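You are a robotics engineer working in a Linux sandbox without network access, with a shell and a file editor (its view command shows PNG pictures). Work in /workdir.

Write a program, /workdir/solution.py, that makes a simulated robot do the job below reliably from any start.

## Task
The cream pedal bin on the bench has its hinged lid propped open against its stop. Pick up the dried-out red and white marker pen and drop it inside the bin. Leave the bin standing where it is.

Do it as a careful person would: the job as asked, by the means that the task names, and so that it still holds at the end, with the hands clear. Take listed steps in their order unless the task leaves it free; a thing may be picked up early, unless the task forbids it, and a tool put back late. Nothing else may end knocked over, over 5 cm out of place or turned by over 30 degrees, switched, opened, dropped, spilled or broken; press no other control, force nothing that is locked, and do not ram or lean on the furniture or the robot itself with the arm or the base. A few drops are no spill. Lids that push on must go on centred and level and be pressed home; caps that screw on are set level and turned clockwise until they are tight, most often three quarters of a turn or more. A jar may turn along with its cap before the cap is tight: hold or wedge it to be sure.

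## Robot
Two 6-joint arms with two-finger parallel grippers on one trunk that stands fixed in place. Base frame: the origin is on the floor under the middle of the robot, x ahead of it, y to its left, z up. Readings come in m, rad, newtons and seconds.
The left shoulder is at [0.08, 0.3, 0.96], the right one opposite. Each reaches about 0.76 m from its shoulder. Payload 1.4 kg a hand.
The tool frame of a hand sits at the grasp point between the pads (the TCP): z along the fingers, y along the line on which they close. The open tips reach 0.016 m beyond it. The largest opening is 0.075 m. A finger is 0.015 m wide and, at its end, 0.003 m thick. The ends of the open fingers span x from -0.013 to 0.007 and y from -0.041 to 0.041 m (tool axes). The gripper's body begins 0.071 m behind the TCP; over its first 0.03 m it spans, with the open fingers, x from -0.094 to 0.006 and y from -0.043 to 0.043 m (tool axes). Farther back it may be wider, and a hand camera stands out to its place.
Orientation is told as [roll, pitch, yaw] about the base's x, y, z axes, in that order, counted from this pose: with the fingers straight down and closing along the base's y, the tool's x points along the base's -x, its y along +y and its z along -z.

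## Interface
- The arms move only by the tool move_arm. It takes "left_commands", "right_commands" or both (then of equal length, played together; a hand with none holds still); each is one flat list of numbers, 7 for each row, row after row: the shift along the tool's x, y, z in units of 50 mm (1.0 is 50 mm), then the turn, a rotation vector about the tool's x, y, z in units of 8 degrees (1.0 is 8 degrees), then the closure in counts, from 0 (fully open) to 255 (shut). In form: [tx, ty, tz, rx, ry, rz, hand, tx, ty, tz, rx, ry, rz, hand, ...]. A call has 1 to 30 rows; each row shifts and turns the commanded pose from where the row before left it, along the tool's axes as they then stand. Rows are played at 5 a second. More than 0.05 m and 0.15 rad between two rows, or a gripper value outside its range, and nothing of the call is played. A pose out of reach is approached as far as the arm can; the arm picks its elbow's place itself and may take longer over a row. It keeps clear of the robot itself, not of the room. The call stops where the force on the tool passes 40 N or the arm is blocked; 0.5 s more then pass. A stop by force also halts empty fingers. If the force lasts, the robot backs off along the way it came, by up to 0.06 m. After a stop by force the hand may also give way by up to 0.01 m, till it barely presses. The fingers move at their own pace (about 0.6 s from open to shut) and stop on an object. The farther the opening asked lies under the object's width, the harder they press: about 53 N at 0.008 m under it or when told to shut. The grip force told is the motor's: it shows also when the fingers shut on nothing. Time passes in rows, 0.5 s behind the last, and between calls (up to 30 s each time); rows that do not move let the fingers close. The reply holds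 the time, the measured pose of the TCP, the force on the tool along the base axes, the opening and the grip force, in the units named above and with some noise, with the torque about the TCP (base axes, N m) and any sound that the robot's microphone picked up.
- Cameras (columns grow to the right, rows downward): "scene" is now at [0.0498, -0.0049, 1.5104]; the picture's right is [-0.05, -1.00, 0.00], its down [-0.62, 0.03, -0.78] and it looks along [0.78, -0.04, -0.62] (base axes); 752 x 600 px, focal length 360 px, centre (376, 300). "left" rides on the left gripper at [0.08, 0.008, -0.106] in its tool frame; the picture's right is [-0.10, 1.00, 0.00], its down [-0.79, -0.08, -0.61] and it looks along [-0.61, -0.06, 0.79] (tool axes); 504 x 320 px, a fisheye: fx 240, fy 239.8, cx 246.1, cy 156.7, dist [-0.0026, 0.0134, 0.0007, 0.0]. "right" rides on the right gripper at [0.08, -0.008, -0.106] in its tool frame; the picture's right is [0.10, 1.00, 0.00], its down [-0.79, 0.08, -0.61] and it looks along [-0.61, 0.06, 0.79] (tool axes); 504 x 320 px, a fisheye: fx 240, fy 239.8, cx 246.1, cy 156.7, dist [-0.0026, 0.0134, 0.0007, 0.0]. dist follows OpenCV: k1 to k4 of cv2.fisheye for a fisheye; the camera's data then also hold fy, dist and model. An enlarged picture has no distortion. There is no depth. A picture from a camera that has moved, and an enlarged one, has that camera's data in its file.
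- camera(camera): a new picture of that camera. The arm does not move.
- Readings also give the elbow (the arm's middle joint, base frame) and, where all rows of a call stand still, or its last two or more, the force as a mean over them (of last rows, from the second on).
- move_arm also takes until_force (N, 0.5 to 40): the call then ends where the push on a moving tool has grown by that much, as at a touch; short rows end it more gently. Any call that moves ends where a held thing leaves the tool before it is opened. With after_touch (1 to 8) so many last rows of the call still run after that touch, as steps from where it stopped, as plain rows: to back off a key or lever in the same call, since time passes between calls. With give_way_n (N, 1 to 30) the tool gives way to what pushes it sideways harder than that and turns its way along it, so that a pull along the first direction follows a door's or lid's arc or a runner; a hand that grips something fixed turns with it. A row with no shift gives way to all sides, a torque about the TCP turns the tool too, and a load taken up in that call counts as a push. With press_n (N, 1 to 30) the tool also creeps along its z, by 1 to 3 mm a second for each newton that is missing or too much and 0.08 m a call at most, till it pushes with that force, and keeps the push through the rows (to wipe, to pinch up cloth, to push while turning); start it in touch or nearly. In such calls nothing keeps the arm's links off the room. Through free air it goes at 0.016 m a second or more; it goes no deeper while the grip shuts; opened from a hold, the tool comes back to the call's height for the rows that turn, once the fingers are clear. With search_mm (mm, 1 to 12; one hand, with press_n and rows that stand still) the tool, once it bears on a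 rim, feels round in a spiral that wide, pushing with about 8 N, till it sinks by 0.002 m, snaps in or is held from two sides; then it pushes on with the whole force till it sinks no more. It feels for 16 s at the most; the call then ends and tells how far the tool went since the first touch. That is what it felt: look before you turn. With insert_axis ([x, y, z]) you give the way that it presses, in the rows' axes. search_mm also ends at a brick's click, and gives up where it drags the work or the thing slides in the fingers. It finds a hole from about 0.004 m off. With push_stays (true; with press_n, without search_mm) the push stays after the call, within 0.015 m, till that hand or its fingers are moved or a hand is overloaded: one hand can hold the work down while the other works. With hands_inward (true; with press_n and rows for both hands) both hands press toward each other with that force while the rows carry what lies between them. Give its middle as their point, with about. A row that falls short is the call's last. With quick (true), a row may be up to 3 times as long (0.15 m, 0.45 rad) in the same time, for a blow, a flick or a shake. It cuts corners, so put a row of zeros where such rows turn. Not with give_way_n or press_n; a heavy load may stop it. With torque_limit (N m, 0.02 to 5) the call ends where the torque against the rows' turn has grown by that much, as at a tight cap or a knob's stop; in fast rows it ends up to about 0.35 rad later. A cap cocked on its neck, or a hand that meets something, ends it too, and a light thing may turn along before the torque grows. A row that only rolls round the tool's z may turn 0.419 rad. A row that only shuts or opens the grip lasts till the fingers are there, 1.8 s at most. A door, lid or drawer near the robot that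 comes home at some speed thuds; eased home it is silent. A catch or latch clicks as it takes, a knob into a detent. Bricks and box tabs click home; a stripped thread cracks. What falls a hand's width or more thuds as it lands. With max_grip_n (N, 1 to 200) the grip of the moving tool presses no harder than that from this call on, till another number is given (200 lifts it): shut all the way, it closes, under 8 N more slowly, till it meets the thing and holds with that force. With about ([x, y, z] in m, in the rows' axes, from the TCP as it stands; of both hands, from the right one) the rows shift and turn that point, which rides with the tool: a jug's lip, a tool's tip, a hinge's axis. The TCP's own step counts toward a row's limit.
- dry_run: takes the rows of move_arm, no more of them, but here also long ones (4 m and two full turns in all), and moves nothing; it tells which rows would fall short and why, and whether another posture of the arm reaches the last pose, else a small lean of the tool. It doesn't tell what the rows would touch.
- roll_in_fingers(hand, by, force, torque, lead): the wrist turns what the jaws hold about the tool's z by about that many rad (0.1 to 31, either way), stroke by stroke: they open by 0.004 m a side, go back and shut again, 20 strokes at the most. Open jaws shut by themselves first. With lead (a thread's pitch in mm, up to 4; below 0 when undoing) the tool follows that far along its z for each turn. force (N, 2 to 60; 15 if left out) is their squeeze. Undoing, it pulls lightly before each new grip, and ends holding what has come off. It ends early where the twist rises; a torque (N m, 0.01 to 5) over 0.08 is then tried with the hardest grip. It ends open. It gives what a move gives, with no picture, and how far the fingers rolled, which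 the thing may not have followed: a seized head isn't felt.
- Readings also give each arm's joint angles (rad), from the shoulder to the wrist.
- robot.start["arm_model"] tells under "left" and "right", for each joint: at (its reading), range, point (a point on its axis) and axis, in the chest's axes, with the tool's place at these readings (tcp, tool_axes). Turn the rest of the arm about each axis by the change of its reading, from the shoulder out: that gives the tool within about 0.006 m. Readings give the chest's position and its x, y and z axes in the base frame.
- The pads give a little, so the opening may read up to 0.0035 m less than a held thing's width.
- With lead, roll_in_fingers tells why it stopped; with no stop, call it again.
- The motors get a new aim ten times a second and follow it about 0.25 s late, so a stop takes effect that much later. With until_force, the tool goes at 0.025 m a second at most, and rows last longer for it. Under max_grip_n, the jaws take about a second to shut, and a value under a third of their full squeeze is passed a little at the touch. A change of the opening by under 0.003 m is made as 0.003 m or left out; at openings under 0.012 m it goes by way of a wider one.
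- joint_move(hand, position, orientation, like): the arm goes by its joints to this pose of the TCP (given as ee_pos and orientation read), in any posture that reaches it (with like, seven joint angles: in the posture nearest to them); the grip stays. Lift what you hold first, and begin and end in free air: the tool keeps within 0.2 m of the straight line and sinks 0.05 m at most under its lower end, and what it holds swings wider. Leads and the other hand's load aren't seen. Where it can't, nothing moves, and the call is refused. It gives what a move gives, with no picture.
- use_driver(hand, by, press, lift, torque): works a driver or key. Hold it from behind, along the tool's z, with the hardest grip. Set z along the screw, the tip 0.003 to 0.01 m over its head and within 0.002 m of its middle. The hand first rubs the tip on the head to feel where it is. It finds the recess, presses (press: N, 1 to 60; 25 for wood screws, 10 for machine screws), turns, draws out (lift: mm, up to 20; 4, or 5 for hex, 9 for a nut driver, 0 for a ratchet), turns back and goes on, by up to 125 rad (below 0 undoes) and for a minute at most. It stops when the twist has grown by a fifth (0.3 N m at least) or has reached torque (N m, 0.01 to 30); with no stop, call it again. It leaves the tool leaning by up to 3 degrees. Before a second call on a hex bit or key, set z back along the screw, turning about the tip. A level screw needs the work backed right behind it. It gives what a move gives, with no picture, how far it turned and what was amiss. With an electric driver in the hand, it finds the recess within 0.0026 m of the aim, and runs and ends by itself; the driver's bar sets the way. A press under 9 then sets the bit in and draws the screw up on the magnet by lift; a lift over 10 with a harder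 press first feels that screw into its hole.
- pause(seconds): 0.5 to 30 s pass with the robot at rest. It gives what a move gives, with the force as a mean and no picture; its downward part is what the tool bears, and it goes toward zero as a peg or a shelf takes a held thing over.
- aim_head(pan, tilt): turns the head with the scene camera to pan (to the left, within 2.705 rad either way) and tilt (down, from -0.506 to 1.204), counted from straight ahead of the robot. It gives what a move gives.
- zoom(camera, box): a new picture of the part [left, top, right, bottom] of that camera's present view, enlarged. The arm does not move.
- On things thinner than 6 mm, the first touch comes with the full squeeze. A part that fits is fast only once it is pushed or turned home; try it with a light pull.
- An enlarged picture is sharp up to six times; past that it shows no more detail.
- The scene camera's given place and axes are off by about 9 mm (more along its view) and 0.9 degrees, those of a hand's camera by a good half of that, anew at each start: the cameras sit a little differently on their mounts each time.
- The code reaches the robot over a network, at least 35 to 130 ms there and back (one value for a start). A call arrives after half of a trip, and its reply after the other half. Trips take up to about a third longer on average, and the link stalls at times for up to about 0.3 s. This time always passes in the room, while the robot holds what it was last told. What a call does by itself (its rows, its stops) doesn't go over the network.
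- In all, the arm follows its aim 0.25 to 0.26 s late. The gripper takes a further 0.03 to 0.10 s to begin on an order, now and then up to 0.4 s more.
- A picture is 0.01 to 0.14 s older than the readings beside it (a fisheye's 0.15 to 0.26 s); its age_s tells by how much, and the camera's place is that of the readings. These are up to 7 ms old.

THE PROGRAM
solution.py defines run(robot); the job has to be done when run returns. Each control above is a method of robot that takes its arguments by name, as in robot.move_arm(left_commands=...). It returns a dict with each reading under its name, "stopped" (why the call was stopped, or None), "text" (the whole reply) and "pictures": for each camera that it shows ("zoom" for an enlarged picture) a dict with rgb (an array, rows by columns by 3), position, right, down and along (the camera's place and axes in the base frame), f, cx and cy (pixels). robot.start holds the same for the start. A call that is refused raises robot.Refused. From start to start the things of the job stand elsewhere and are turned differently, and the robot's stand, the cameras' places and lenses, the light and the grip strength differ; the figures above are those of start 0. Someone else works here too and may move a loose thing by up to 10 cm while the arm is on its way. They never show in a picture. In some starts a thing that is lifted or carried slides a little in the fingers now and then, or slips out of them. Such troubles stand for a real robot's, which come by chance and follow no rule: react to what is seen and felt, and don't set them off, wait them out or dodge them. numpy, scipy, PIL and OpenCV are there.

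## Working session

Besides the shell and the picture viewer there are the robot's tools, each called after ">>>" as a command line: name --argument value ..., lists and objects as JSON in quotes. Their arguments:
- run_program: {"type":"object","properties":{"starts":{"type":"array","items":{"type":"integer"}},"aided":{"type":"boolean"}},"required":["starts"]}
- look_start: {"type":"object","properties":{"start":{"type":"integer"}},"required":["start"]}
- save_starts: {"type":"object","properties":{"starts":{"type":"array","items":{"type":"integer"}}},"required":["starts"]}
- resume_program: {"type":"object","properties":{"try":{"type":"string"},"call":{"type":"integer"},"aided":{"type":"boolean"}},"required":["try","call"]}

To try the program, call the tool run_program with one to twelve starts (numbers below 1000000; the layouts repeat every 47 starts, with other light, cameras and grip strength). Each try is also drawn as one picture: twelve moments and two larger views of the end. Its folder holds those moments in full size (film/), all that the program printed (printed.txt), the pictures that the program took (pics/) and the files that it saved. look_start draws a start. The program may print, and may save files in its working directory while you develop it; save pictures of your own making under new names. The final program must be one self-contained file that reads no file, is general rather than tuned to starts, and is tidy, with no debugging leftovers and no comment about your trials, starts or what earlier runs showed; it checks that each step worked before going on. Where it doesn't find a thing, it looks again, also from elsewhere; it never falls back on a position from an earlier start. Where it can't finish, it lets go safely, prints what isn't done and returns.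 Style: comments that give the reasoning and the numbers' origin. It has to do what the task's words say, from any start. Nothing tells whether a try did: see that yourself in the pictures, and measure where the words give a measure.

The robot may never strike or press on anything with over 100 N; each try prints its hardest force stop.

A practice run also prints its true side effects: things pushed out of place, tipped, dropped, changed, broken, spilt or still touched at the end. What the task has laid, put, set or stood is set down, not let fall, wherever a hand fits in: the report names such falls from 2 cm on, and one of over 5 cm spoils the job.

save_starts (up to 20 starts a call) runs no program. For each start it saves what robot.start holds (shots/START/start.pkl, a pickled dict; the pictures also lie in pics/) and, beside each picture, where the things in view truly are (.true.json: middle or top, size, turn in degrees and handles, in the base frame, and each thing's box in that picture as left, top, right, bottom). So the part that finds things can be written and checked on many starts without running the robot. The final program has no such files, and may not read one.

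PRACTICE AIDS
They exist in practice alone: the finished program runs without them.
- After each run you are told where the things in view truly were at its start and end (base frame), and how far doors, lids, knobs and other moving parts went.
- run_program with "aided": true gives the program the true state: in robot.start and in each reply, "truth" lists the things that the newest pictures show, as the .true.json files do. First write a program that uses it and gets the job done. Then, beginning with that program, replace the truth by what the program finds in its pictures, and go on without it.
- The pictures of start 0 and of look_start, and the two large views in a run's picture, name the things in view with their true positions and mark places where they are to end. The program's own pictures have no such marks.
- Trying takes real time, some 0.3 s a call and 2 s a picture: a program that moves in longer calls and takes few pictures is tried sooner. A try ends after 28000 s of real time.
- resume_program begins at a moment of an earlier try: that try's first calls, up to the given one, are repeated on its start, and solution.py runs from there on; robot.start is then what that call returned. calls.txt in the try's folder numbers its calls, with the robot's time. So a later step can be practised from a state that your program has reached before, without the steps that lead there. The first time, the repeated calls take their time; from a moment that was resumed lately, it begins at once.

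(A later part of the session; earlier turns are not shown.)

View /workdir/dev/sheet0.png

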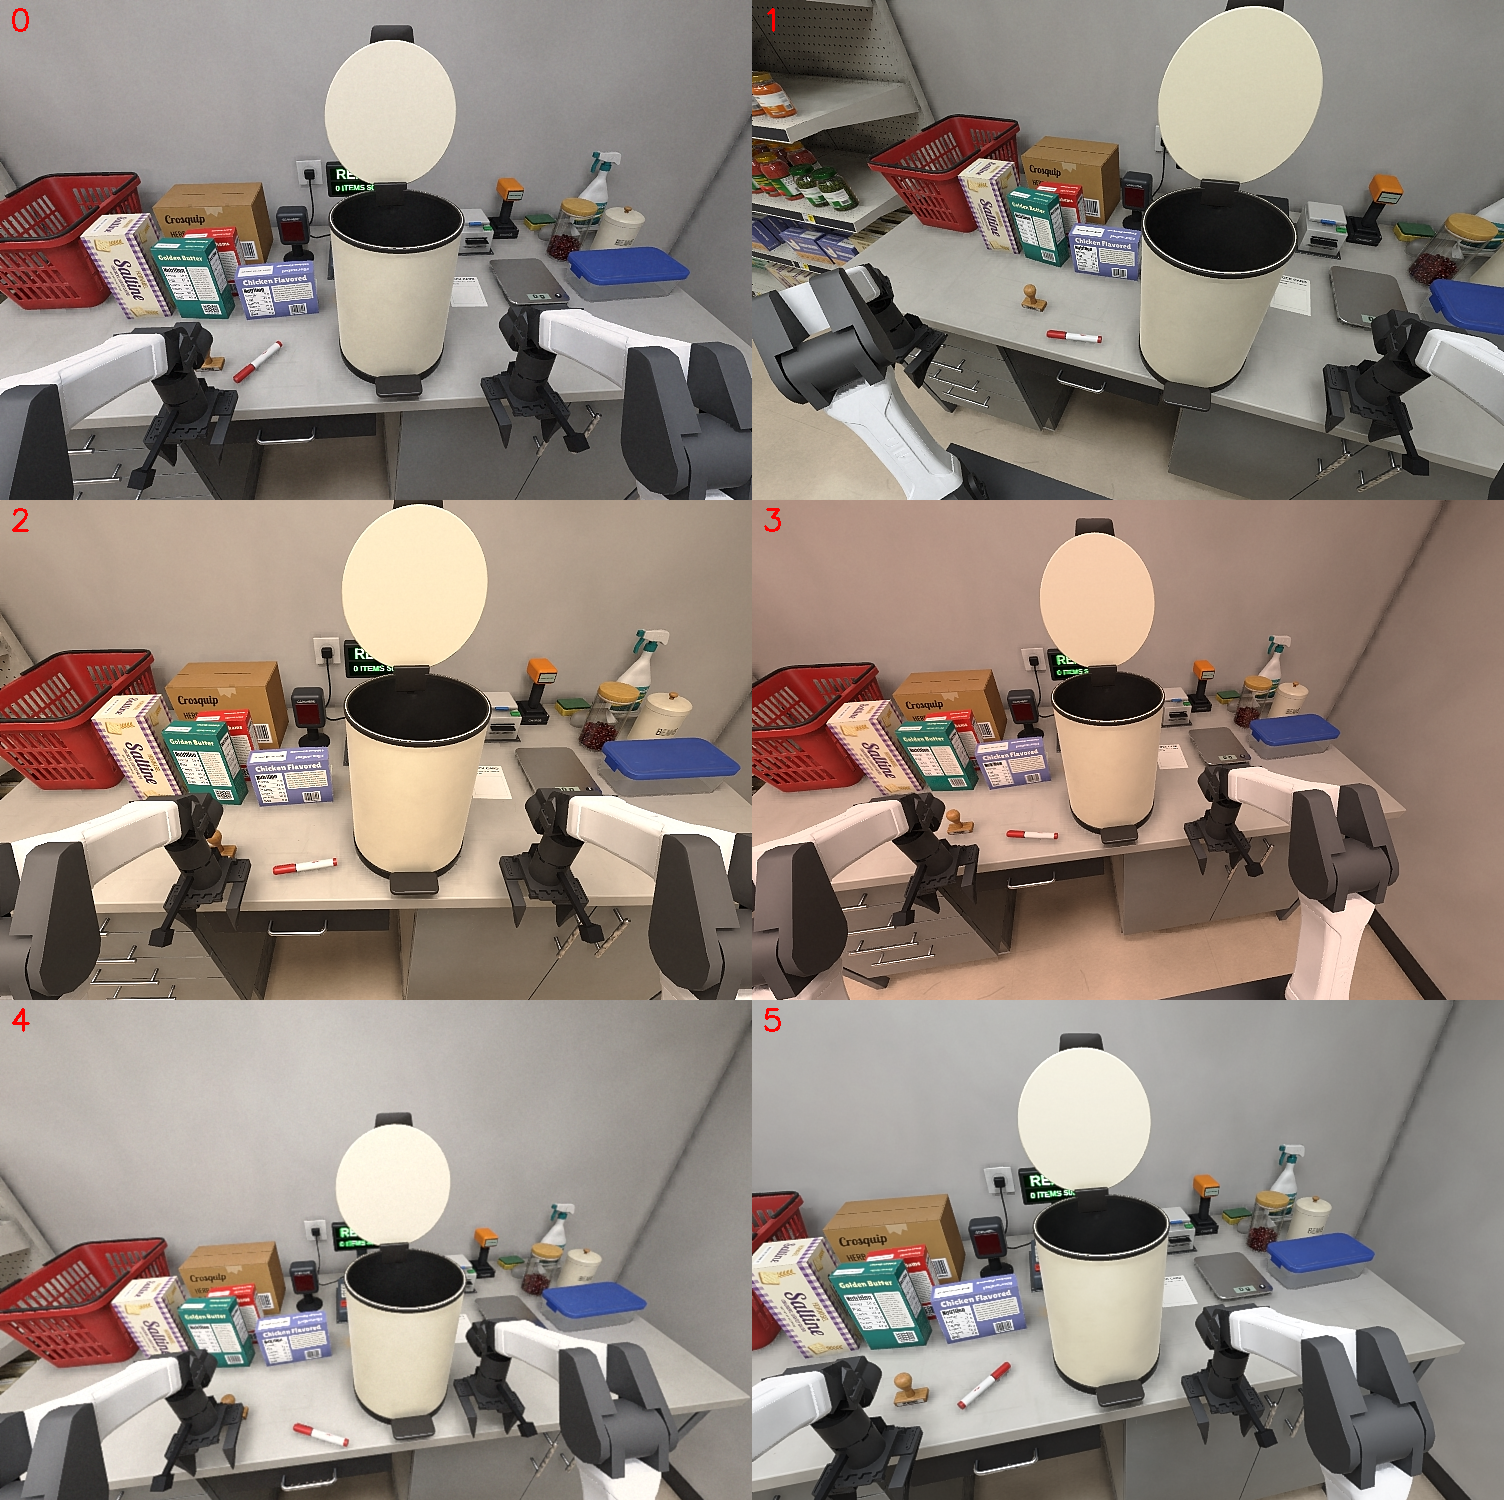

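View /workdir/dev/sheet6.png

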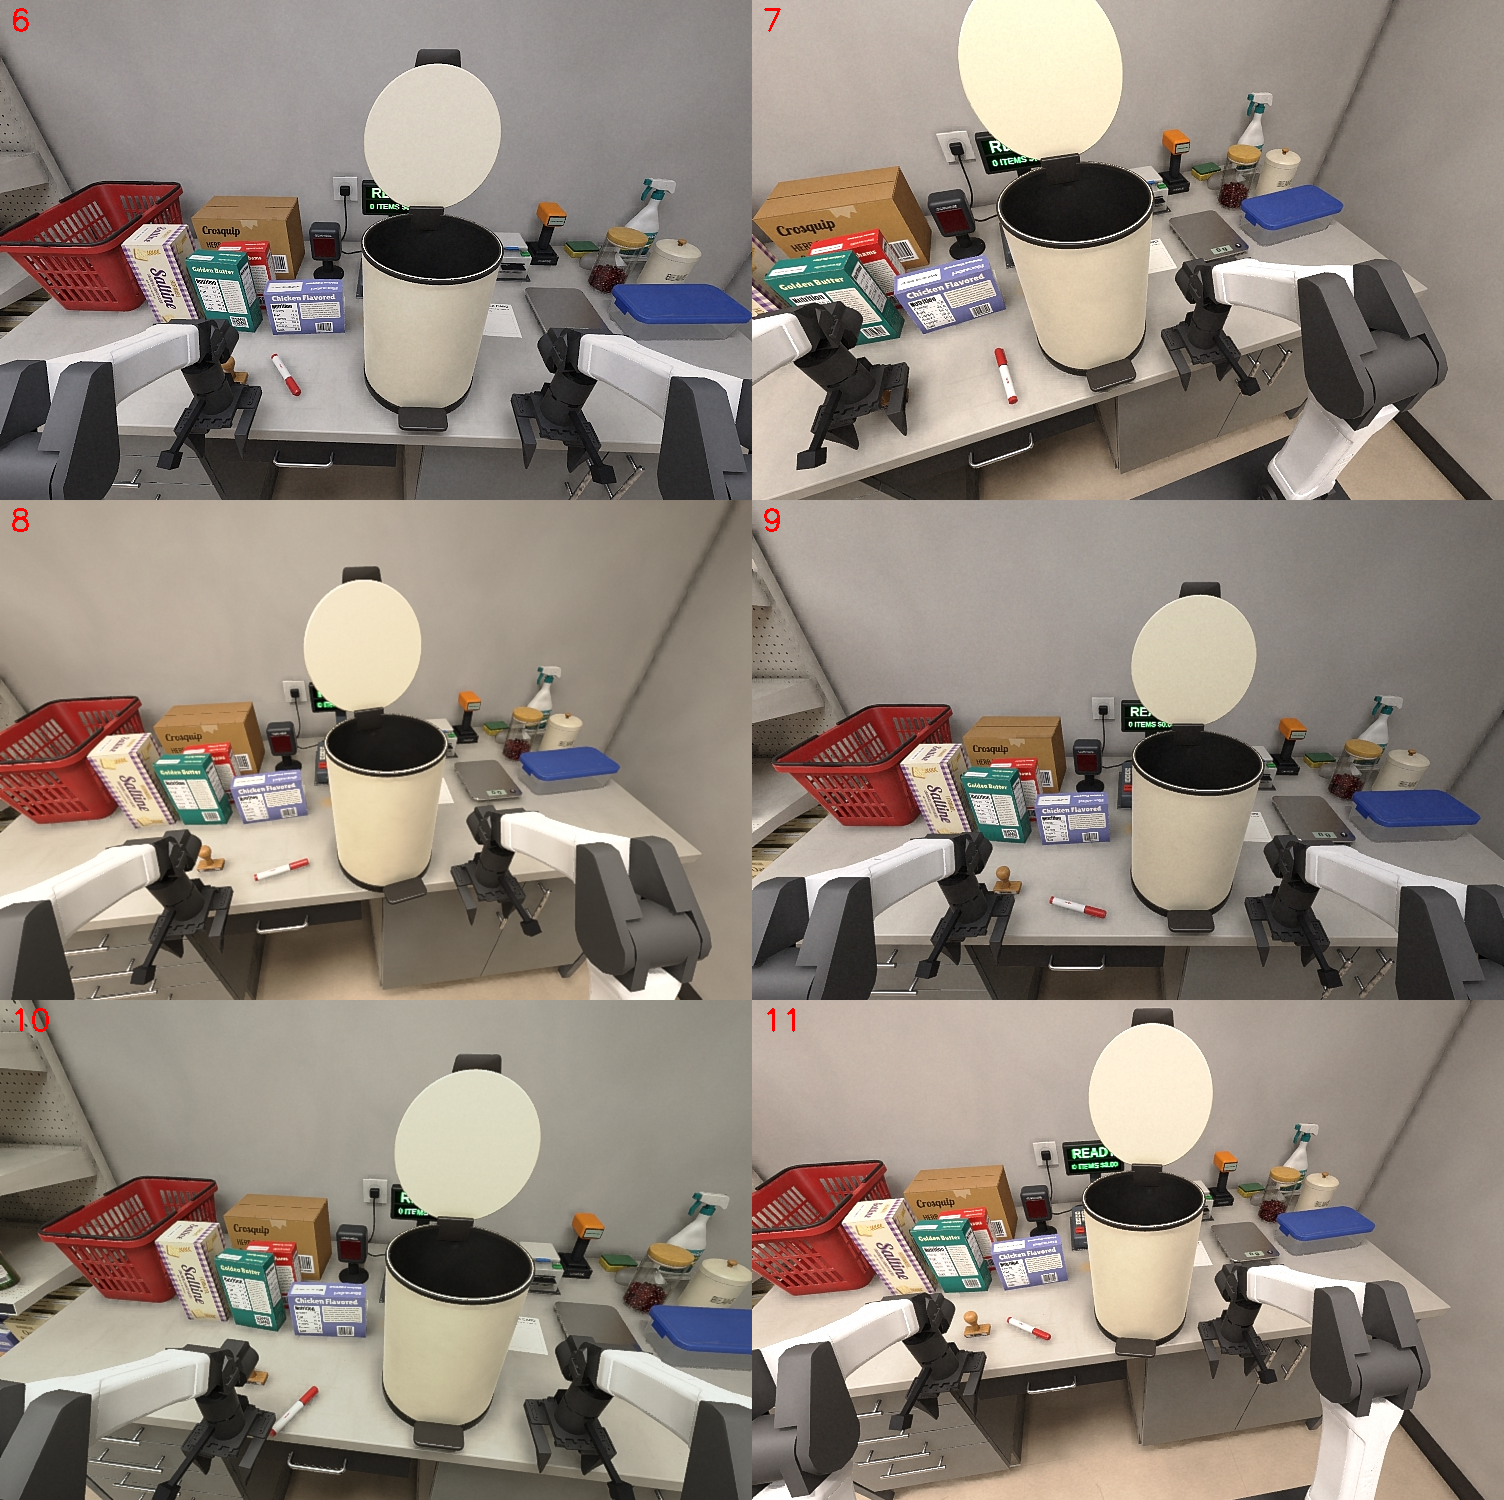

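View /workdir/dev/sheet24.png

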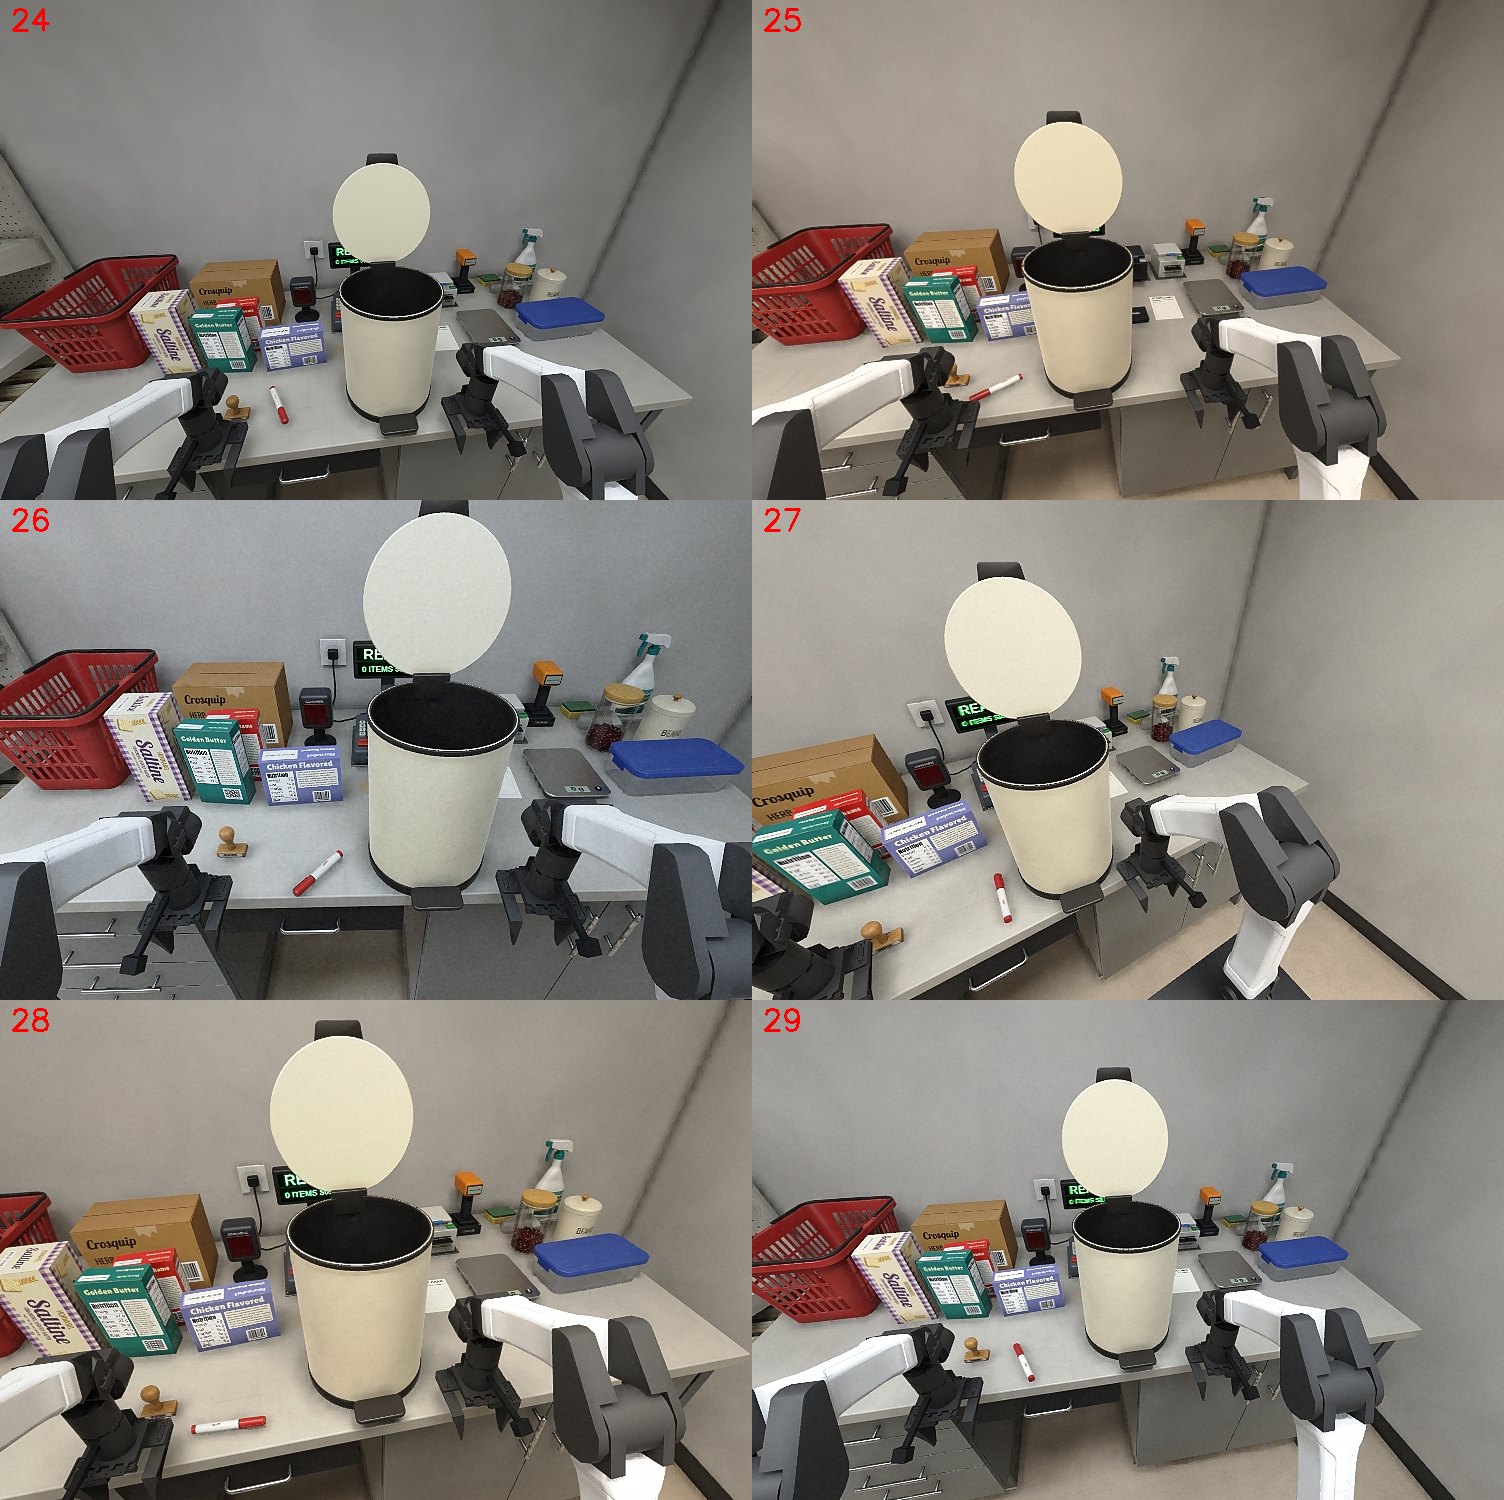

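```bash
cd /workdir; cat > dev/kin.py <<'E'
import numpy as np, pickle
from scipy.spatial.transform import Rotation as Rot
R0=np.diag([-1.,1,-1])
def rpy2R(o): return Rot.from_euler('xyz',o).as_matrix()@R0
class Arm:
    def __init__(s,start,side):
        m=start['arm_model'][side]; s.m=m
        s.idx=[0,1,3,4,5,6]
        C=np.array(start['chest axes']).T; c=np.array(start['chest position'])
        s.at=np.array(m['at'])[s.idx]; s.rng=np.array(m['range'])[s.idx]
        s.pt=np.array(m['point'])[s.idx]@C.T+c; ax=np.array(m['axis'])[s.idx]@C.T; s.ax=ax/np.linalg.norm(ax,axis=1)[:,None]
        s.tcp=C@np.array(m['tcp'])+c; s.R=Rot.from_matrix(C@np.array(m['tool_axes']).T).as_matrix()
    def fk(s,q):
        R=np.eye(3); t=np.zeros(3); pts=[];axs=[]
        for i in range(6):
            pts.append(R@s.pt[i]+t); axs.append(R@s.ax[i])
            Ri=Rot.from_rotvec(s.ax[i]*(q[i]-s.at[i])).as_matrix()
            t=t+R@(s.pt[i]-Ri@s.pt[i]); R=R@Ri
        return R@s.tcp+t,R@s.R,np.array(pts),np.array(axs)
if __name__=='__main__':
    st=pickle.load(open('shots/0/start.pkl','rb')); a=Arm(st,'left')
    np.set_printoptions(precision=4,suppress=True)
    for i in (1,10,8):
        s=pickle.load(open(f'shots/{i}/start.pkl','rb'))
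        q=np.array(s['left_joint angles'])[a.idx]
        p,R,pts,_=a.fk(q); print(q,p,s['left_ee_pos'],Rot.from_matrix(R.T@rpy2R(s['left_orientation'])).magnitude(),s['left_orientation'])
    p,R,pts,axs=a.fk([0,0,0,0,np.pi/2,0]); print(p,R,pts,axs,sep='\n')
    for i in range(36):
        s=pickle.load(open(f'shots/{i}/start.pkl','rb'))
        print(i,s['left_ee_pos'],s['left_orientation'],s['right_ee_pos'],s['pictures']['scene']['f'],s['pictures']['scene']['position'],s['pictures']['left']['f'])
E
python3 dev/kin.py
```

```text
[-0.92   0.457  1.641  1.033  1.574 -0.915] [0.2466 0.6034 0.885 ] [0.2466, 0.6029, 0.8848] 0.0022796514219039113 [0.01, -0.003, 0.003]
[ 0.005  0.138  2.063  0.935  1.567 -0.003] [0.3072 0.2985 0.885 ] [0.3065, 0.2983, 0.8852] 0.001472215057424105 [-0.003, -0.005, -0.009]
[ 0.005  0.461  1.611  1.084  1.566 -0.005] [0.3939 0.298  0.8916] [0.3939, 0.2977, 0.892] 0.002351943330318714 [-0.005, 0.012, -0.01]
[0.0642 0.3002 1.7092]
[[ 1.     -0.0001 -0.    ]
 [ 0.0001  1.     -0.0001]
 [ 0.      0.0001  1.    ]]
[[ 0.0602  0.3002  0.919 ]
 [ 0.0802  0.3002  0.9599]
 [ 0.0802  0.3002  1.2239]
 [ 0.0202  0.3002  1.4689]
 [-0.0192  0.3002  1.5429]
 [ 0.0203  0.3002  1.5782]]
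[[ 0.      0.     -1.    ]
 [-0.0001  1.      0.    ]
 [-0.0001  1.      0.    ]
 [-0.0001  1.      0.    ]
 [-1.     -0.0001 -0.    ]
 [ 0.0001  0.0001 -1.    ]]
0 [0.3967, 0.2973, 0.8855] [-0.005, 0.0, -0.009] [0.3987, -0.2986, 0.8843] 359.8 [ 0.0498 -0.0049  1.5104] 240.0
1 [0.2466, 0.6029, 0.8848] [0.01, -0.003, 0.003] [0.3949, -0.3002, 0.8851] 328.6 [0.0386 0.0268 1.4974] 240.0
2 [0.3969, 0.2983, 0.8846] [-0.005, 0.0, -0.007] [0.3967, -0.2992, 0.8842] 363.8 [ 0.0473 -0.0018  1.5052] 240.0
3 [0.3981, 0.3022, 0.8851] [-0.005, -0.005, 0.003] [0.3974, -0.298, 0.8842] 293.5 [ 0.0435 -0.0142  1.5004] 240.0
4 [0.3984, 0.3001, 0.8854] [-0.009, -0.007, -0.002] [0.3988, -0.2987, 0.885] 296.6 [ 0.0514 -0.013   1.5159] 240.0
5 [0.398, 0.2974, 0.8853] [-0.005, -0.005, -0.011] [0.3968, -0.2991, 0.8843] 382.9 [ 0.0481 -0.0231  1.5126] 240.0
6 [0.3978, 0.2984, 0.8857] [-0.007, -0.003, -0.005] [0.3977, -0.2994, 0.8844] 359.6 [0.0507 0.0025 1.5123] 240.0
7 [0.3989, 0.2985, 0.8851] [-0.005, -0.009, -0.007] [0.3064, -0.2992, 0.8843] 336.2 [ 0.0376 -0.0307  1.4977] 240.0
8 [0.3939, 0.2977, 0.892] [-0.005, 0.012, -0.01] [0.3937, -0.2992, 0.8844] 316.7 [ 0.0482 -0.0121  1.5085] 240.0
9 [0.3975, 0.2987, 0.885] [-0.005, -0.002, -0.007] [0.3962, -0.2966, 0.8841] 332.6 [ 0.0512 -0.0007  1.5133] 240.0
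10 [0.3065, 0.2983, 0.8852] [-0.003, -0.005, -0.009] [0.396, -0.3003, 0.8849] 351.1 [0.0495 0.0114 1.5111] 240.0
11 [0.3991, 0.2974, 0.8851] [-0.007, -0.009, -0.009] [0.3967, -0.2986, 0.884] 318.1 [ 0.0435 -0.015   1.5007] 240.0
12 [0.3964, 0.2976, 0.888] [-0.005, 0.004, -0.009] [0.3977, -0.3, 0.8841] 333.2 [ 0.0464 -0.0098  1.5044] 240.0
13 [0.3981, 0.297, 0.8857] [-0.007, -0.005, -0.009] [0.3979, -0.2999, 0.8841] 318.0 [0.055  0.0128 1.507 ] 240.0
14 [0.3978, 0.2976, 0.885] [-0.005, -0.005, -0.009] [0.3977, -0.2983, 0.8842] 314.4 [ 0.0455 -0.0127  1.5034] 240.0
15 [0.3935, 0.3012, 0.892] [-0.005, 0.014, 0.0] [0.3967, -0.2996, 0.8849] 322.4 [ 0.0425 -0.0151  1.499 ] 240.0
16 [0.3986, 0.3021, 0.8848] [-0.005, -0.007, 0.002] [0.3964, -0.2987, 0.8838] 360.5 [ 0.049  -0.0183  1.5123] 240.0
17 [0.397, 0.2974, 0.8853] [-0.005, 0.0, -0.011] [0.3979, -0.2983, 0.8842] 289.3 [ 0.0418 -0.0191  1.4992] 240.0
18 [0.396, 0.3011, 0.8879] [-0.009, 0.005, 0.002] [0.3976, -0.298, 0.8844] 338.7 [ 0.0491 -0.0182  1.5125] 240.0
19 [0.3978, 0.2977, 0.8855] [-0.005, -0.003, -0.009] [0.3981, -0.2979, 0.8843] 358.3 [ 0.0481 -0.0194  1.5107] 240.0
20 [0.3974, 0.2975, 0.8853] [-0.007, -0.002, -0.008] [0.3978, -0.2999, 0.8843] 329.6 [ 0.0442 -0.0069  1.5001] 240.0
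21 [0.3973, 0.2972, 0.8857] [-0.007, -0.002, -0.01] [0.398, -0.2991, 0.8845] 347.8 [ 0.0489 -0.0246  1.5153] 240.0
22 [0.3977, 0.3006, 0.8849] [-0.007, -0.002, 0.0] [0.3986, -0.3, 0.8857] 291.0 [ 0.0425 -0.0214  1.5011] 240.0
23 [0.3965, 0.2992, 0.8846] [-0.005, 0.0, -0.005] [0.3969, -0.2997, 0.8839] 371.6 [0.0496 0.0045 1.5099] 240.0
24 [0.3978, 0.2977, 0.8855] [-0.005, -0.004, -0.008] [0.3981, -0.2999, 0.8845] 280.8 [ 0.0533 -0.0132  1.5211] 240.0
25 [0.3959, 0.2976, 0.887] [-0.007, 0.004, -0.007] [0.398, -0.2972, 0.8842] 293.0 [ 0.0506 -0.0152  1.5148] 240.0
26 [0.396, 0.2993, 0.8863] [-0.005, 0.004, -0.003] [0.3975, -0.2983, 0.8845] 383.5 [ 0.0483 -0.0035  1.5072] 240.0
27 [0.3967, 0.2976, 0.8857] [-0.007, 0.002, -0.009] [0.3061, -0.2993, 0.8846] 289.1 [ 0.0353 -0.049   1.5083] 240.0
28 [0.3986, 0.2975, 0.8857] [-0.007, -0.007, -0.009] [0.3986, -0.2997, 0.8843] 381.5 [ 0.0473 -0.0209  1.5097] 240.0
29 [0.3977, 0.2973, 0.8853] [-0.005, -0.003, -0.012] [0.3987, -0.299, 0.8843] 302.2 [ 0.0476 -0.0161  1.5084] 240.0
30 [0.3983, 0.2975, 0.885] [-0.005, -0.005, -0.01] [0.3964, -0.2989, 0.884] 384.8 [0.0456 0.0151 1.5043] 240.0
31 [0.3966, 0.2993, 0.8854] [-0.007, 0.002, -0.005] [0.3978, -0.2988, 0.8841] 351.5 [ 0.0533 -0.0182  1.5235] 240.0
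32 [0.3973, 0.2971, 0.8854] [-0.007, -0.001, -0.011] [0.3977, -0.2998, 0.8846] 297.0 [0.0498 0.0115 1.5118] 240.0
33 [0.3976, 0.2977, 0.8849] [-0.005, -0.004, -0.011] [0.3056, -0.2982, 0.8842] 319.4 [ 0.0497 -0.0047  1.5103] 240.0
34 [0.3979, 0.2975, 0.886] [-0.007, -0.003, -0.01] [0.3064, -0.2997, 0.8845] 370.0 [ 0.0408 -0.0279  1.5014] 240.0
35 [0.397, 0.2977, 0.8851] [-0.007, -0.002, -0.009] [0.3973, -0.3, 0.8841] 300.6 [ 0.0523 -0.0196  1.5212] 240.0
```

```bash
cd /workdir; cat > dev/lib.py <<'E'
import numpy as np, pickle
from scipy.spatial.transform import Rotation as Rot
R0=np.diag([-1.,1,-1])
def rpy2R(o): return Rot.from_euler('xyz',o).as_matrix()@R0
def rz(a): return Rot.from_rotvec([0,0,a]).as_matrix()
def ry(a): return Rot.from_rotvec([0,a,0]).as_matrix()
def rx(a): return Rot.from_rotvec([a,0,0]).as_matrix()
SH=np.array([0.06,0.3,0.96]); L1=0.264; L2=np.hypot(0.06,0.245); A2=np.arctan2(0.06,0.245); L3=0.074; WOFF=np.array([0.044,0,0.1663])
LO=np.array([-2.583,-1.536,0.035,-1.536,0.035,-2.059]); HI=np.array([3.019,2.059,3.054,1.536,3.107,2.059])
def fk(q):
    A=rz(-q[0]); s=SH+A@[0.02,0,0]
    A=A@ry(q[1]); e=s+A@[0,0,L1]
    A=A@ry(q[2]); w=e+A@[-0.06,0,0.245]
    A=A@ry(q[3]); c=w+A@[0,0,L3]
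    A=A@rx(np.pi/2-q[4])@rz(-q[5])
    return c+A@WOFF,A,(s,e,w,c)
def ik(p,R):
    c=p-R@WOFF; az=np.arctan2(c[1]-SH[1],c[0]-SH[0])
    B=rz(-az)@R
    pitch,yaw,roll=Rot.from_matrix(B).as_euler('YXZ')
    if pitch<-np.pi/2: pitch+=2*np.pi
    r=np.hypot(*(c-SH)[:2])-0.02-L3*np.sin(pitch); h=c[2]-SH[2]-L3*np.cos(pitch)
    d=np.hypot(r,h); k=(d*d-L1*L1-L2*L2)/(2*L1*L2)
    if abs(k)>1: return None
    b=np.arccos(k); q1=np.arctan2(r,h)-np.arctan2(L2*np.sin(b),L1+L2*np.cos(b))
    return np.array([-az,q1,b+A2,pitch-q1-b-A2,np.pi/2-yaw,-roll])
def rows_for(poses,p,R,g):
    out=[]
    for p2,R2 in poses:
        out.append(list(R.T@(p2-p)/0.05)+list(Rot.from_matrix(R.T@R2).as_rotvec()/np.radians(8))+[g]); p,R=p2,R2
    return out
def line(p,R,p2,R2,step=0.03,turn=0.12):
    rv=Rot.from_matrix(R.T@R2).as_rotvec(); n=max(1,int(np.ceil(max(np.linalg.norm(p2-p)/step,np.linalg.norm(rv)/turn))))
    return [(p+(p2-p)*t,R@Rot.from_rotvec(rv*t).as_matrix()) for t in np.arange(1,n+1)/n]
E
cat > dev/t1.py <<'E'
import sys; sys.path.insert(0,'dev')
from lib import *; from kin import Arm
st=pickle.load(open('shots/0/start.pkl','rb')); a=Arm(st,'left')
np.set_printoptions(precision=4,suppress=True)
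rng=np.random.default_rng(0)
for i in range(6):
    q=rng.uniform([-1,0,0.4,-1,0.5,-2],[1,1.2,2,1,2.6,2])
    p,R,_=fk(q); p2,R2,_,_=a.fk(q); print(p-p2,Rot.from_matrix(R.T@R2).magnitude(),ik(p,R)-q)
E
python3 dev/t1.py
cat > solution.py <<'E'
import sys; sys.path.insert(0,'/workdir/dev')
E
cat dev/lib.py > solution.py; cat >> solution.py <<'E'
def run(robot):
    np.set_printoptions(precision=4,suppress=True)
    log=[]
    def pose(r): return np.array(r['left_ee_pos']),rpy2R(r['left_orientation'])
    cmd=list(pose(robot.start))
    def show(r,tag):
        p,R=pose(r); print(tag,'t',r['time'],'pos',p,'err',p-cmd[0],np.degrees(Rot.from_matrix(R@cmd[1].T).as_rotvec()),'F',r['left_contact_force'],'w',r['left_grip_width'],r['stopped'],list(r.get('pictures',{})))
        log.append((tag,r))
    def go(p,R,g=0,tag=''):
        rows=rows_for(line(cmd[0],cmd[1],np.array(p),R),cmd[0],cmd[1],g)
        for i in range(0,len(rows),30):
            r=robot.move_arm(left_commands=[float(x) for row in rows[i:i+30] for x in row])
        cmd[:]=np.array(p),R; show(r,tag); return r
    def still(g,n=3,tag='still'):
        r=robot.move_arm(left_commands=[0,0,0,0,0,0,g]*n); show(r,tag); return r
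    r=still(0); print(r['text']); print(r.keys()); still(0); still(0)
    go([0.40,0.3,1.1],R0,tag='up'); still(0); still(0)
    def snap(tag):
        r=robot.camera(camera='scene'); c=r['pictures']['scene']; p,R=pose(r); d=p-R[:,2]*0.06-c['position']
        u=c['cx']+c['f']*(d@c['right'])/(d@c['along']); v=c['cy']+c['f']*(d@c['down'])/(d@c['along'])
        z=robot.zoom(camera='scene',box=[max(0,int(u-125)),max(0,int(v-100)),int(u+125),int(v+100)]); log.append((tag,z))
    H=rz(-0.45)@ry(np.pi/2)
    go([0.52,0.08,1.2],H,tag='horizontal'); snap('h0')
    still(255,6); snap('h0c'); log.append(('cam',robot.camera(camera='left')))
    still(128,6); log.append(('cam',robot.camera(camera='left')))
    still(0,6); log.append(('cam',robot.camera(camera='left')))
    go([0.52,0.08,1.2],H@rz(np.pi/2),tag='roll+'); snap('h90'); still(255,6); snap('h90c')
    go([0.52,0.08,1.2],H@rz(-np.pi/2),tag='roll-'); snap('h-90')
    pickle.dump(log,open('log.pkl','wb'))
E
```

```text
[-0.0003 -0.0003  0.0002] 0.0001417500253460956 [-0. -0.  0. -0.  0.  0.]
[-0.0001 -0.0002  0.0001] 5.275311560525064e-05 [ 0.  0. -0.  0. -0.  0.]
[-0.0002 -0.0003  0.0001] 6.346907782677036e-05 [ 0.  0. -0.  0.  0.  0.]
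[-0.0001 -0.0002  0.0001] 0.00011299226236077867 [ 0.  0. -0.  0.  0.  0.]
[-0.0002 -0.0002  0.0001] 9.903758121270937e-05 [-0. -0.  0. -0.  0. -0.]
[-0.0002 -0.0002  0.0001] 5.0110323920176116e-05 [ 0. -0.  0. -0.  0.  0.]
```

>>> run_program --starts '[31]' --aided true

```text
start 31: the program crashed; ended at 11 s after 8 calls; force stops 0; side effects: none; picture: runs/003_start31/film.png
truly, at the start (base frame, m): marker pen middle [0.644, 0.1, 0.869], turned 70.0 degrees; pedal bin middle [0.671, -0.175, 1.032], turned -90.0 degrees; pedal middle [0.521, -0.175, 0.899], turned to -0.0 degrees (shut 0.0, open 6.0); rubber stamp middle [0.631, 0.245, 0.899], turned -90.0 degrees; cash drawer middle [0.667, 0.07, 0.749], slid to 0.0 (shut 0.0, open 0.27); left bench cupboard door middle [0.549, -0.391, 0.486], turned to 0.0 degrees (shut 0.0, open 108.0); butter cracker box middle [0.828, 0.307, 0.966], turned 84.0 degrees
truly, at the end (base frame, m): marker pen middle [0.644, 0.1, 0.869], turned 70.0 degrees; pedal bin middle [0.671, -0.175, 1.032], turned -90.0 degrees; pedal middle [0.521, -0.175, 0.899], turned to -0.0 degrees (shut 0.0, open 6.0); rubber stamp middle [0.631, 0.245, 0.899], turned -90.0 degrees; flap middle [0.824, 0.105, 0.994], turned to -0.0 degrees (shut 0.0, open 170.0); chicken cracker box middle [0.824, 0.105, 0.927], turned 95.0 degrees; flap middle [0.828, 0.307, 1.072], turned to -0.0 degrees (shut 0.0, open 170.0); cash drawer middle [0.667, 0.07, 0.749], slid to 0.0 (shut 0.0, open 0.27); butter cracker box middle [0.828, 0.307, 0.966], turned 84.0 degrees; left bench cupboard door middle [0.549, -0.391, 0.486], turned to 0.0 degrees (shut 0.0, open 108.0)
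truly, parts that move: pedal turns from 0 (shut) to 6 (open) degrees: -0 at the start, -0 to -0 on the way, -0 at the end; cash drawer slides from 0 (shut) to 270 (open) mm: 0 at the start, 0 to 0 on the way, 0 at the end; left bench cupboard door turns from 0 (shut) to 108 (open) degrees: 0 at the start, 0 to 0 on the way, 0 at the end; flap turns from 0 (shut) to 170 (open) degrees: -0 at the start, -0 to -0 on the way, -0 at the end; flap turns from 0 (shut) to 170 (open) degrees: -0 at the start, -0 to -0 on the way, -0 at the end; flap turns from 0 (shut) to 170 (open) degrees: -0 at the start, -0 to -0 on the way, -0 at the end
ean force: [-0.01, -0.18, -0.24]
right_wrist_torque: [-0.05, 0.03, -0.01]
right_grip_width: 0.075
right_grasp_force: 0.2
right_joint angles: [0.005, 0.468, 0.0, 1.628, 1.042, 1.571, -0.005]
right_elbow: [0.1991, -0.299, 1.1961]
left joints allow a turn about the tool's z of: [2.094, -2.094]
chest position: [-0.0, 0.0001, 0.9599]
chest axes: [[1.0, 0.0, 0.0], [0.0, 1.0, 0.0], [0.0, 0.0, 1.0]]
head pan, tilt: [-0.182, 0.541]
dict_keys(['stopped', 'text', 'time', 'left_ee_pos', 'left_orientation', 'left_contact_force', 'left_mean force', 'left_wrist_torque', 'left_grip_width', 'left_grasp_force', 'left_joint angles', 'left_elbow', 'right_ee_pos', 'right_orientation', 'right_contact_force', 'right_mean force', 'right_wrist_torque', 'right_grip_width', 'right_grasp_force', 'right_joint angles', 'right_elbow', "left joints allow a turn about the tool's z of", 'chest position', 'chest axes', 'head pan, tilt', 'truth', 'pictures'])
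still t 2.4 pos [0.3966 0.2993 0.8854] err [0. 0. 0.] [0.     0.     0.1146] F [0.0, -1.0, -0.5] w 0.075 None []
still t 3.6 pos [0.3966 0.2993 0.8854] err [0. 0. 0.] [0.     0.     0.1146] F [-0.2, -0.8, 0.1] w 0.075 None []
up t 5.2 pos [0.3977 0.2991 1.0076] err [-0.0023 -0.0009 -0.0924] [-0.3441 -0.1137 -0.2868] F [-3.9, 0.4, -2.8] w 0.075 None []
still t 6.4 pos [0.3978 0.2991 1.0076] err [-0.0022 -0.0009 -0.0924] [-0.3441 -0.1137 -0.2868] F [-1.9, 0.8, -2.4] w 0.075 None []
still t 7.6 pos [0.3978 0.2991 1.0077] err [-0.0022 -0.0009 -0.0923] [-0.3441 -0.1137 -0.2868] F [-2.8, 0.3, -1.0] w 0.075 None []
horizontal t 11.0 pos [0.5173 0.082  1.1143] err [-0.0027  0.002  -0.0857] [-0.43   -0.4447  0.1146] F [3.4, 0.0, 2.4] w 0.075 None []
Traceback (most recent call last):
  File "solution.py", line 57, in run
    go([0.52,0.08,1.2],H,tag='horizontal'); snap('h0')
                                            ~~~~^^^^^^
  File "solution.py", line 53, in snap
    r=robot.camera(camera='scene'); c=r['pictures']['scene']; p,R=pose(r); d=p-R[:,2]*0.06-c['position']
                                                                  ~~~~^^^
  File "solution.py", line 38, in pose
    def pose(r): return np.array(r['left_ee_pos']),rpy2R(r['left_orientation'])
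                                 ~^^^^^^^^^^^^^^^
KeyError: 'left_ee_pos'
```

```bash
cd /workdir; ls runs/003_start31 runs/003_start31/*/; cat runs/003_start31/calls.txt | cut -c1-400; head -30 runs/003_start31/printed.txt; python3 -c "
import sys; sys.path.insert(0,'dev')
from lib import *
for z in (0.95,1.0,1.01,1.05,1.1): print(z,ik(np.array([0.4,0.3,z]),R0))"
```

```text
runs/003_start31:
calls.txt
film
film.png
pics
printed.txt
solution.py

runs/003_start31/film/:
00_0s.png
01_0s.png
02_5s.png
03_5s.png
04_5s.png
05_11s.png
06_11s.png
07_11s.png
08_11s.png
09_11s.png
10_11s.png
11_11s.png

runs/003_start31/pics/:
000_left.json
000_left.png
000_right.json
000_right.png
000_scene.json
000_scene.png
010_scene.json
010_scene.png
1 1.2 s move_arm
2 2.4 s move_arm
3 3.6 s move_arm
4 5.2 s move_arm
5 6.4 s move_arm
6 7.6 s move_arm
7 11.0 s move_arm
8 11.2 s camera
still t 1.2 pos [0.3966 0.2993 0.8854] err [0. 0. 0.] [0.     0.     0.1146] F [0.1, 0.1, 0.4] w 0.075 None []
time: 1.2
left_ee_pos: [0.3966, 0.2993, 0.8854]
left_orientation: [-0.007, 0.002, -0.003]
left_contact_force: [0.1, 0.1, 0.4]
left_mean force: [0.09, 0.11, -0.06]
left_wrist_torque: [-0.04, -0.07, -0.02]
left_grip_width: 0.075
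left_grasp_force: 0.1
left_joint angles: [0.0, 0.466, 0.0, 1.627, 1.051, 1.564, -0.005]
left_elbow: [0.1992, 0.3001, 1.196]
right_ee_pos: [0.3979, -0.2986, 0.8841]
right_orientation: [0.0, -0.003, 0.01]
right_contact_force: [0.4, 0.6, 0.0]
right_mean force: [-0.01, -0.18, -0.24]
right_wrist_torque: [-0.05, 0.03, -0.01]
right_grip_width: 0.075
right_grasp_force: 0.2
right_joint angles: [0.005, 0.468, 0.0, 1.628, 1.042, 1.571, -0.005]
right_elbow: [0.1991, -0.299, 1.1961]
left joints allow a turn about the tool's z of: [2.094, -2.094]
chest position: [-0.0, 0.0001, 0.9599]
chest axes: [[1.0, 0.0, 0.0], [0.0, 1.0, 0.0], [0.0, 0.0, 1.0]]
head pan, tilt: [-0.182, 0.541]
dict_keys(['stopped', 'text', 'time', 'left_ee_pos', 'left_orientation', 'left_contact_force', 'left_mean force', 'left_wrist_torque', 'left_grip_width', 'left_grasp_force', 'left_joint angles', 'left_elbow', 'right_ee_pos', 'right_orientation', 'right_contact_force', 'right_mean force', 'right_wrist_torque', 'right_grip_width', 'right_grasp_force', 'right_joint angles', 'right_elbow', "left joints allow a turn about the tool's z of", 'chest position', 'chest axes', 'head pan, tilt', 'truth', 'pictures'])
still t 2.4 pos [0.3966 0.2993 0.8854] err [0. 0. 0.] [0.     0.     0.1146] F [0.0, -1.0, -0.5] w 0.075 None []
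still t 3.6 pos [0.3966 0.2993 0.8854] err [0. 0. 0.] [0.     0.     0.1146] F [-0.2, -0.8, 0.1] w 0.075 None []
up t 5.2 pos [0.3977 0.2991 1.0076] err [-0.0023 -0.0009 -0.0924] [-0.3441 -0.1137 -0.2868] F [-3.9, 0.4, -2.8] w 0.075 None []
still t 6.4 pos [0.3978 0.2991 1.0076] err [-0.0022 -0.0009 -0.0924] [-0.3441 -0.1137 -0.2868] F [-1.9, 0.8, -2.4] w 0.075 None []
still t 7.6 pos [0.3978 0.2991 1.0077] err [-0.0022 -0.0009 -0.0923] [-0.3441 -0.1137 -0.2868] F [-2.8, 0.3, -1.0] w 0.075 None []
0.95 [-0.          0.43776446  1.4081181   1.2957101   1.57079633 -0.        ]
1.0 [-0.          0.45252247  1.18764905  1.50142113  1.57079633 -0.        ]
1.01 [-0.          0.46165723  1.13381522  1.5461202   1.57079633 -0.        ]
1.05 [-0.          0.53043106  0.86173863  1.74942296  1.57079633 -0.        ]
1.1 None
```

```bash
cd /workdir; cat dev/lib.py > solution.py; cat >> solution.py <<'E'
def run(robot):
    np.set_printoptions(precision=4,suppress=True)
    log=[]
    def pose(r): return np.array(r['left_ee_pos']),rpy2R(r['left_orientation'])
    cmd=list(pose(robot.start)); last=[robot.start]
    def show(r,tag):
        p,R=pose(r); print(tag,'t',r['time'],'pos',p,'err',p-cmd[0],np.degrees(Rot.from_matrix(R@cmd[1].T).as_rotvec()),'F',r['left_contact_force'],'w',r['left_grip_width'],r['stopped'],list(r.get('pictures',{})), [l for l in r['text'].split('\n') if not l.startswith(('left_','right_','chest','head','time'))])
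        log.append((tag,r)); last[0]=r
    def go(p,R,g=0,tag=''):
        q0=ik(*cmd); q1=ik(np.array(p),R); print(q1, (q1>LO).all() and (q1<HI).all())
        n=1
        while True:
            ps=[fk(q0+(q1-q0)*t)[:2] for t in np.arange(1,n+1)/n]
            rows=np.array(rows_for(ps,cmd[0],cmd[1],g))
            if np.linalg.norm(rows[:,:3],axis=1).max()<0.6 and np.linalg.norm(rows[:,3:6],axis=1).max()<0.95: break
            n+=1
        for i in range(0,len(rows),30):
            r=robot.move_arm(left_commands=[float(x) for row in rows[i:i+30] for x in row])
        cmd[:]=np.array(p),R; show(r,tag); return r
    def still(g,n=3,tag='still'):
        r=robot.move_arm(left_commands=[0,0,0,0,0,0,g]*n); show(r,tag); return r
    go([0.45,0.3,1.1],ry(np.radians(135)),tag='up'); still(0)
    def snap(tag):
        c=robot.start['pictures']['scene']; p,R=pose(last[0]); d=p-R[:,2]*0.09-c['position']
        u=c['cx']+c['f']*(d@c['right'])/(d@c['along']); v=c['cy']+c['f']*(d@c['down'])/(d@c['along'])
        z=robot.zoom(camera='scene',box=[max(0,int(u-150)),max(0,int(v-120)),int(u+150),int(v+120)]); log.append((tag,z))
    H=rz(-0.45)@ry(np.pi/2)
    go([0.52,0.08,1.2],H,tag='horizontal'); snap('h0')
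    still(255,6); snap('h0c'); log.append(('cam',robot.camera(camera='left')))
    still(128,6); log.append(('cam',robot.camera(camera='left')))
    still(0,6); log.append(('cam',robot.camera(camera='left')))
    go([0.52,0.08,1.2],H@rz(np.pi/2),tag='roll+'); snap('h90'); still(255,6); snap('h90c')
    go([0.52,0.08,1.2],H@rz(-np.pi/2),tag='roll-'); snap('h-90')
    H=rz(-0.66)@ry(np.radians(82))
    go([0.06+0.58*np.cos(0.66),0.3-0.58*np.sin(0.66),1.3],H@rz(-np.pi/2),tag='near'); snap('n')
    go([0.06+0.67*np.cos(0.66),0.3-0.67*np.sin(0.66),1.29],H@rz(-np.pi/2),tag='far'); snap('f'); log.append(('cam',robot.camera(camera='left')))
    pickle.dump(log,open('log.pkl','wb'))
E
```

```text
(no output)
```

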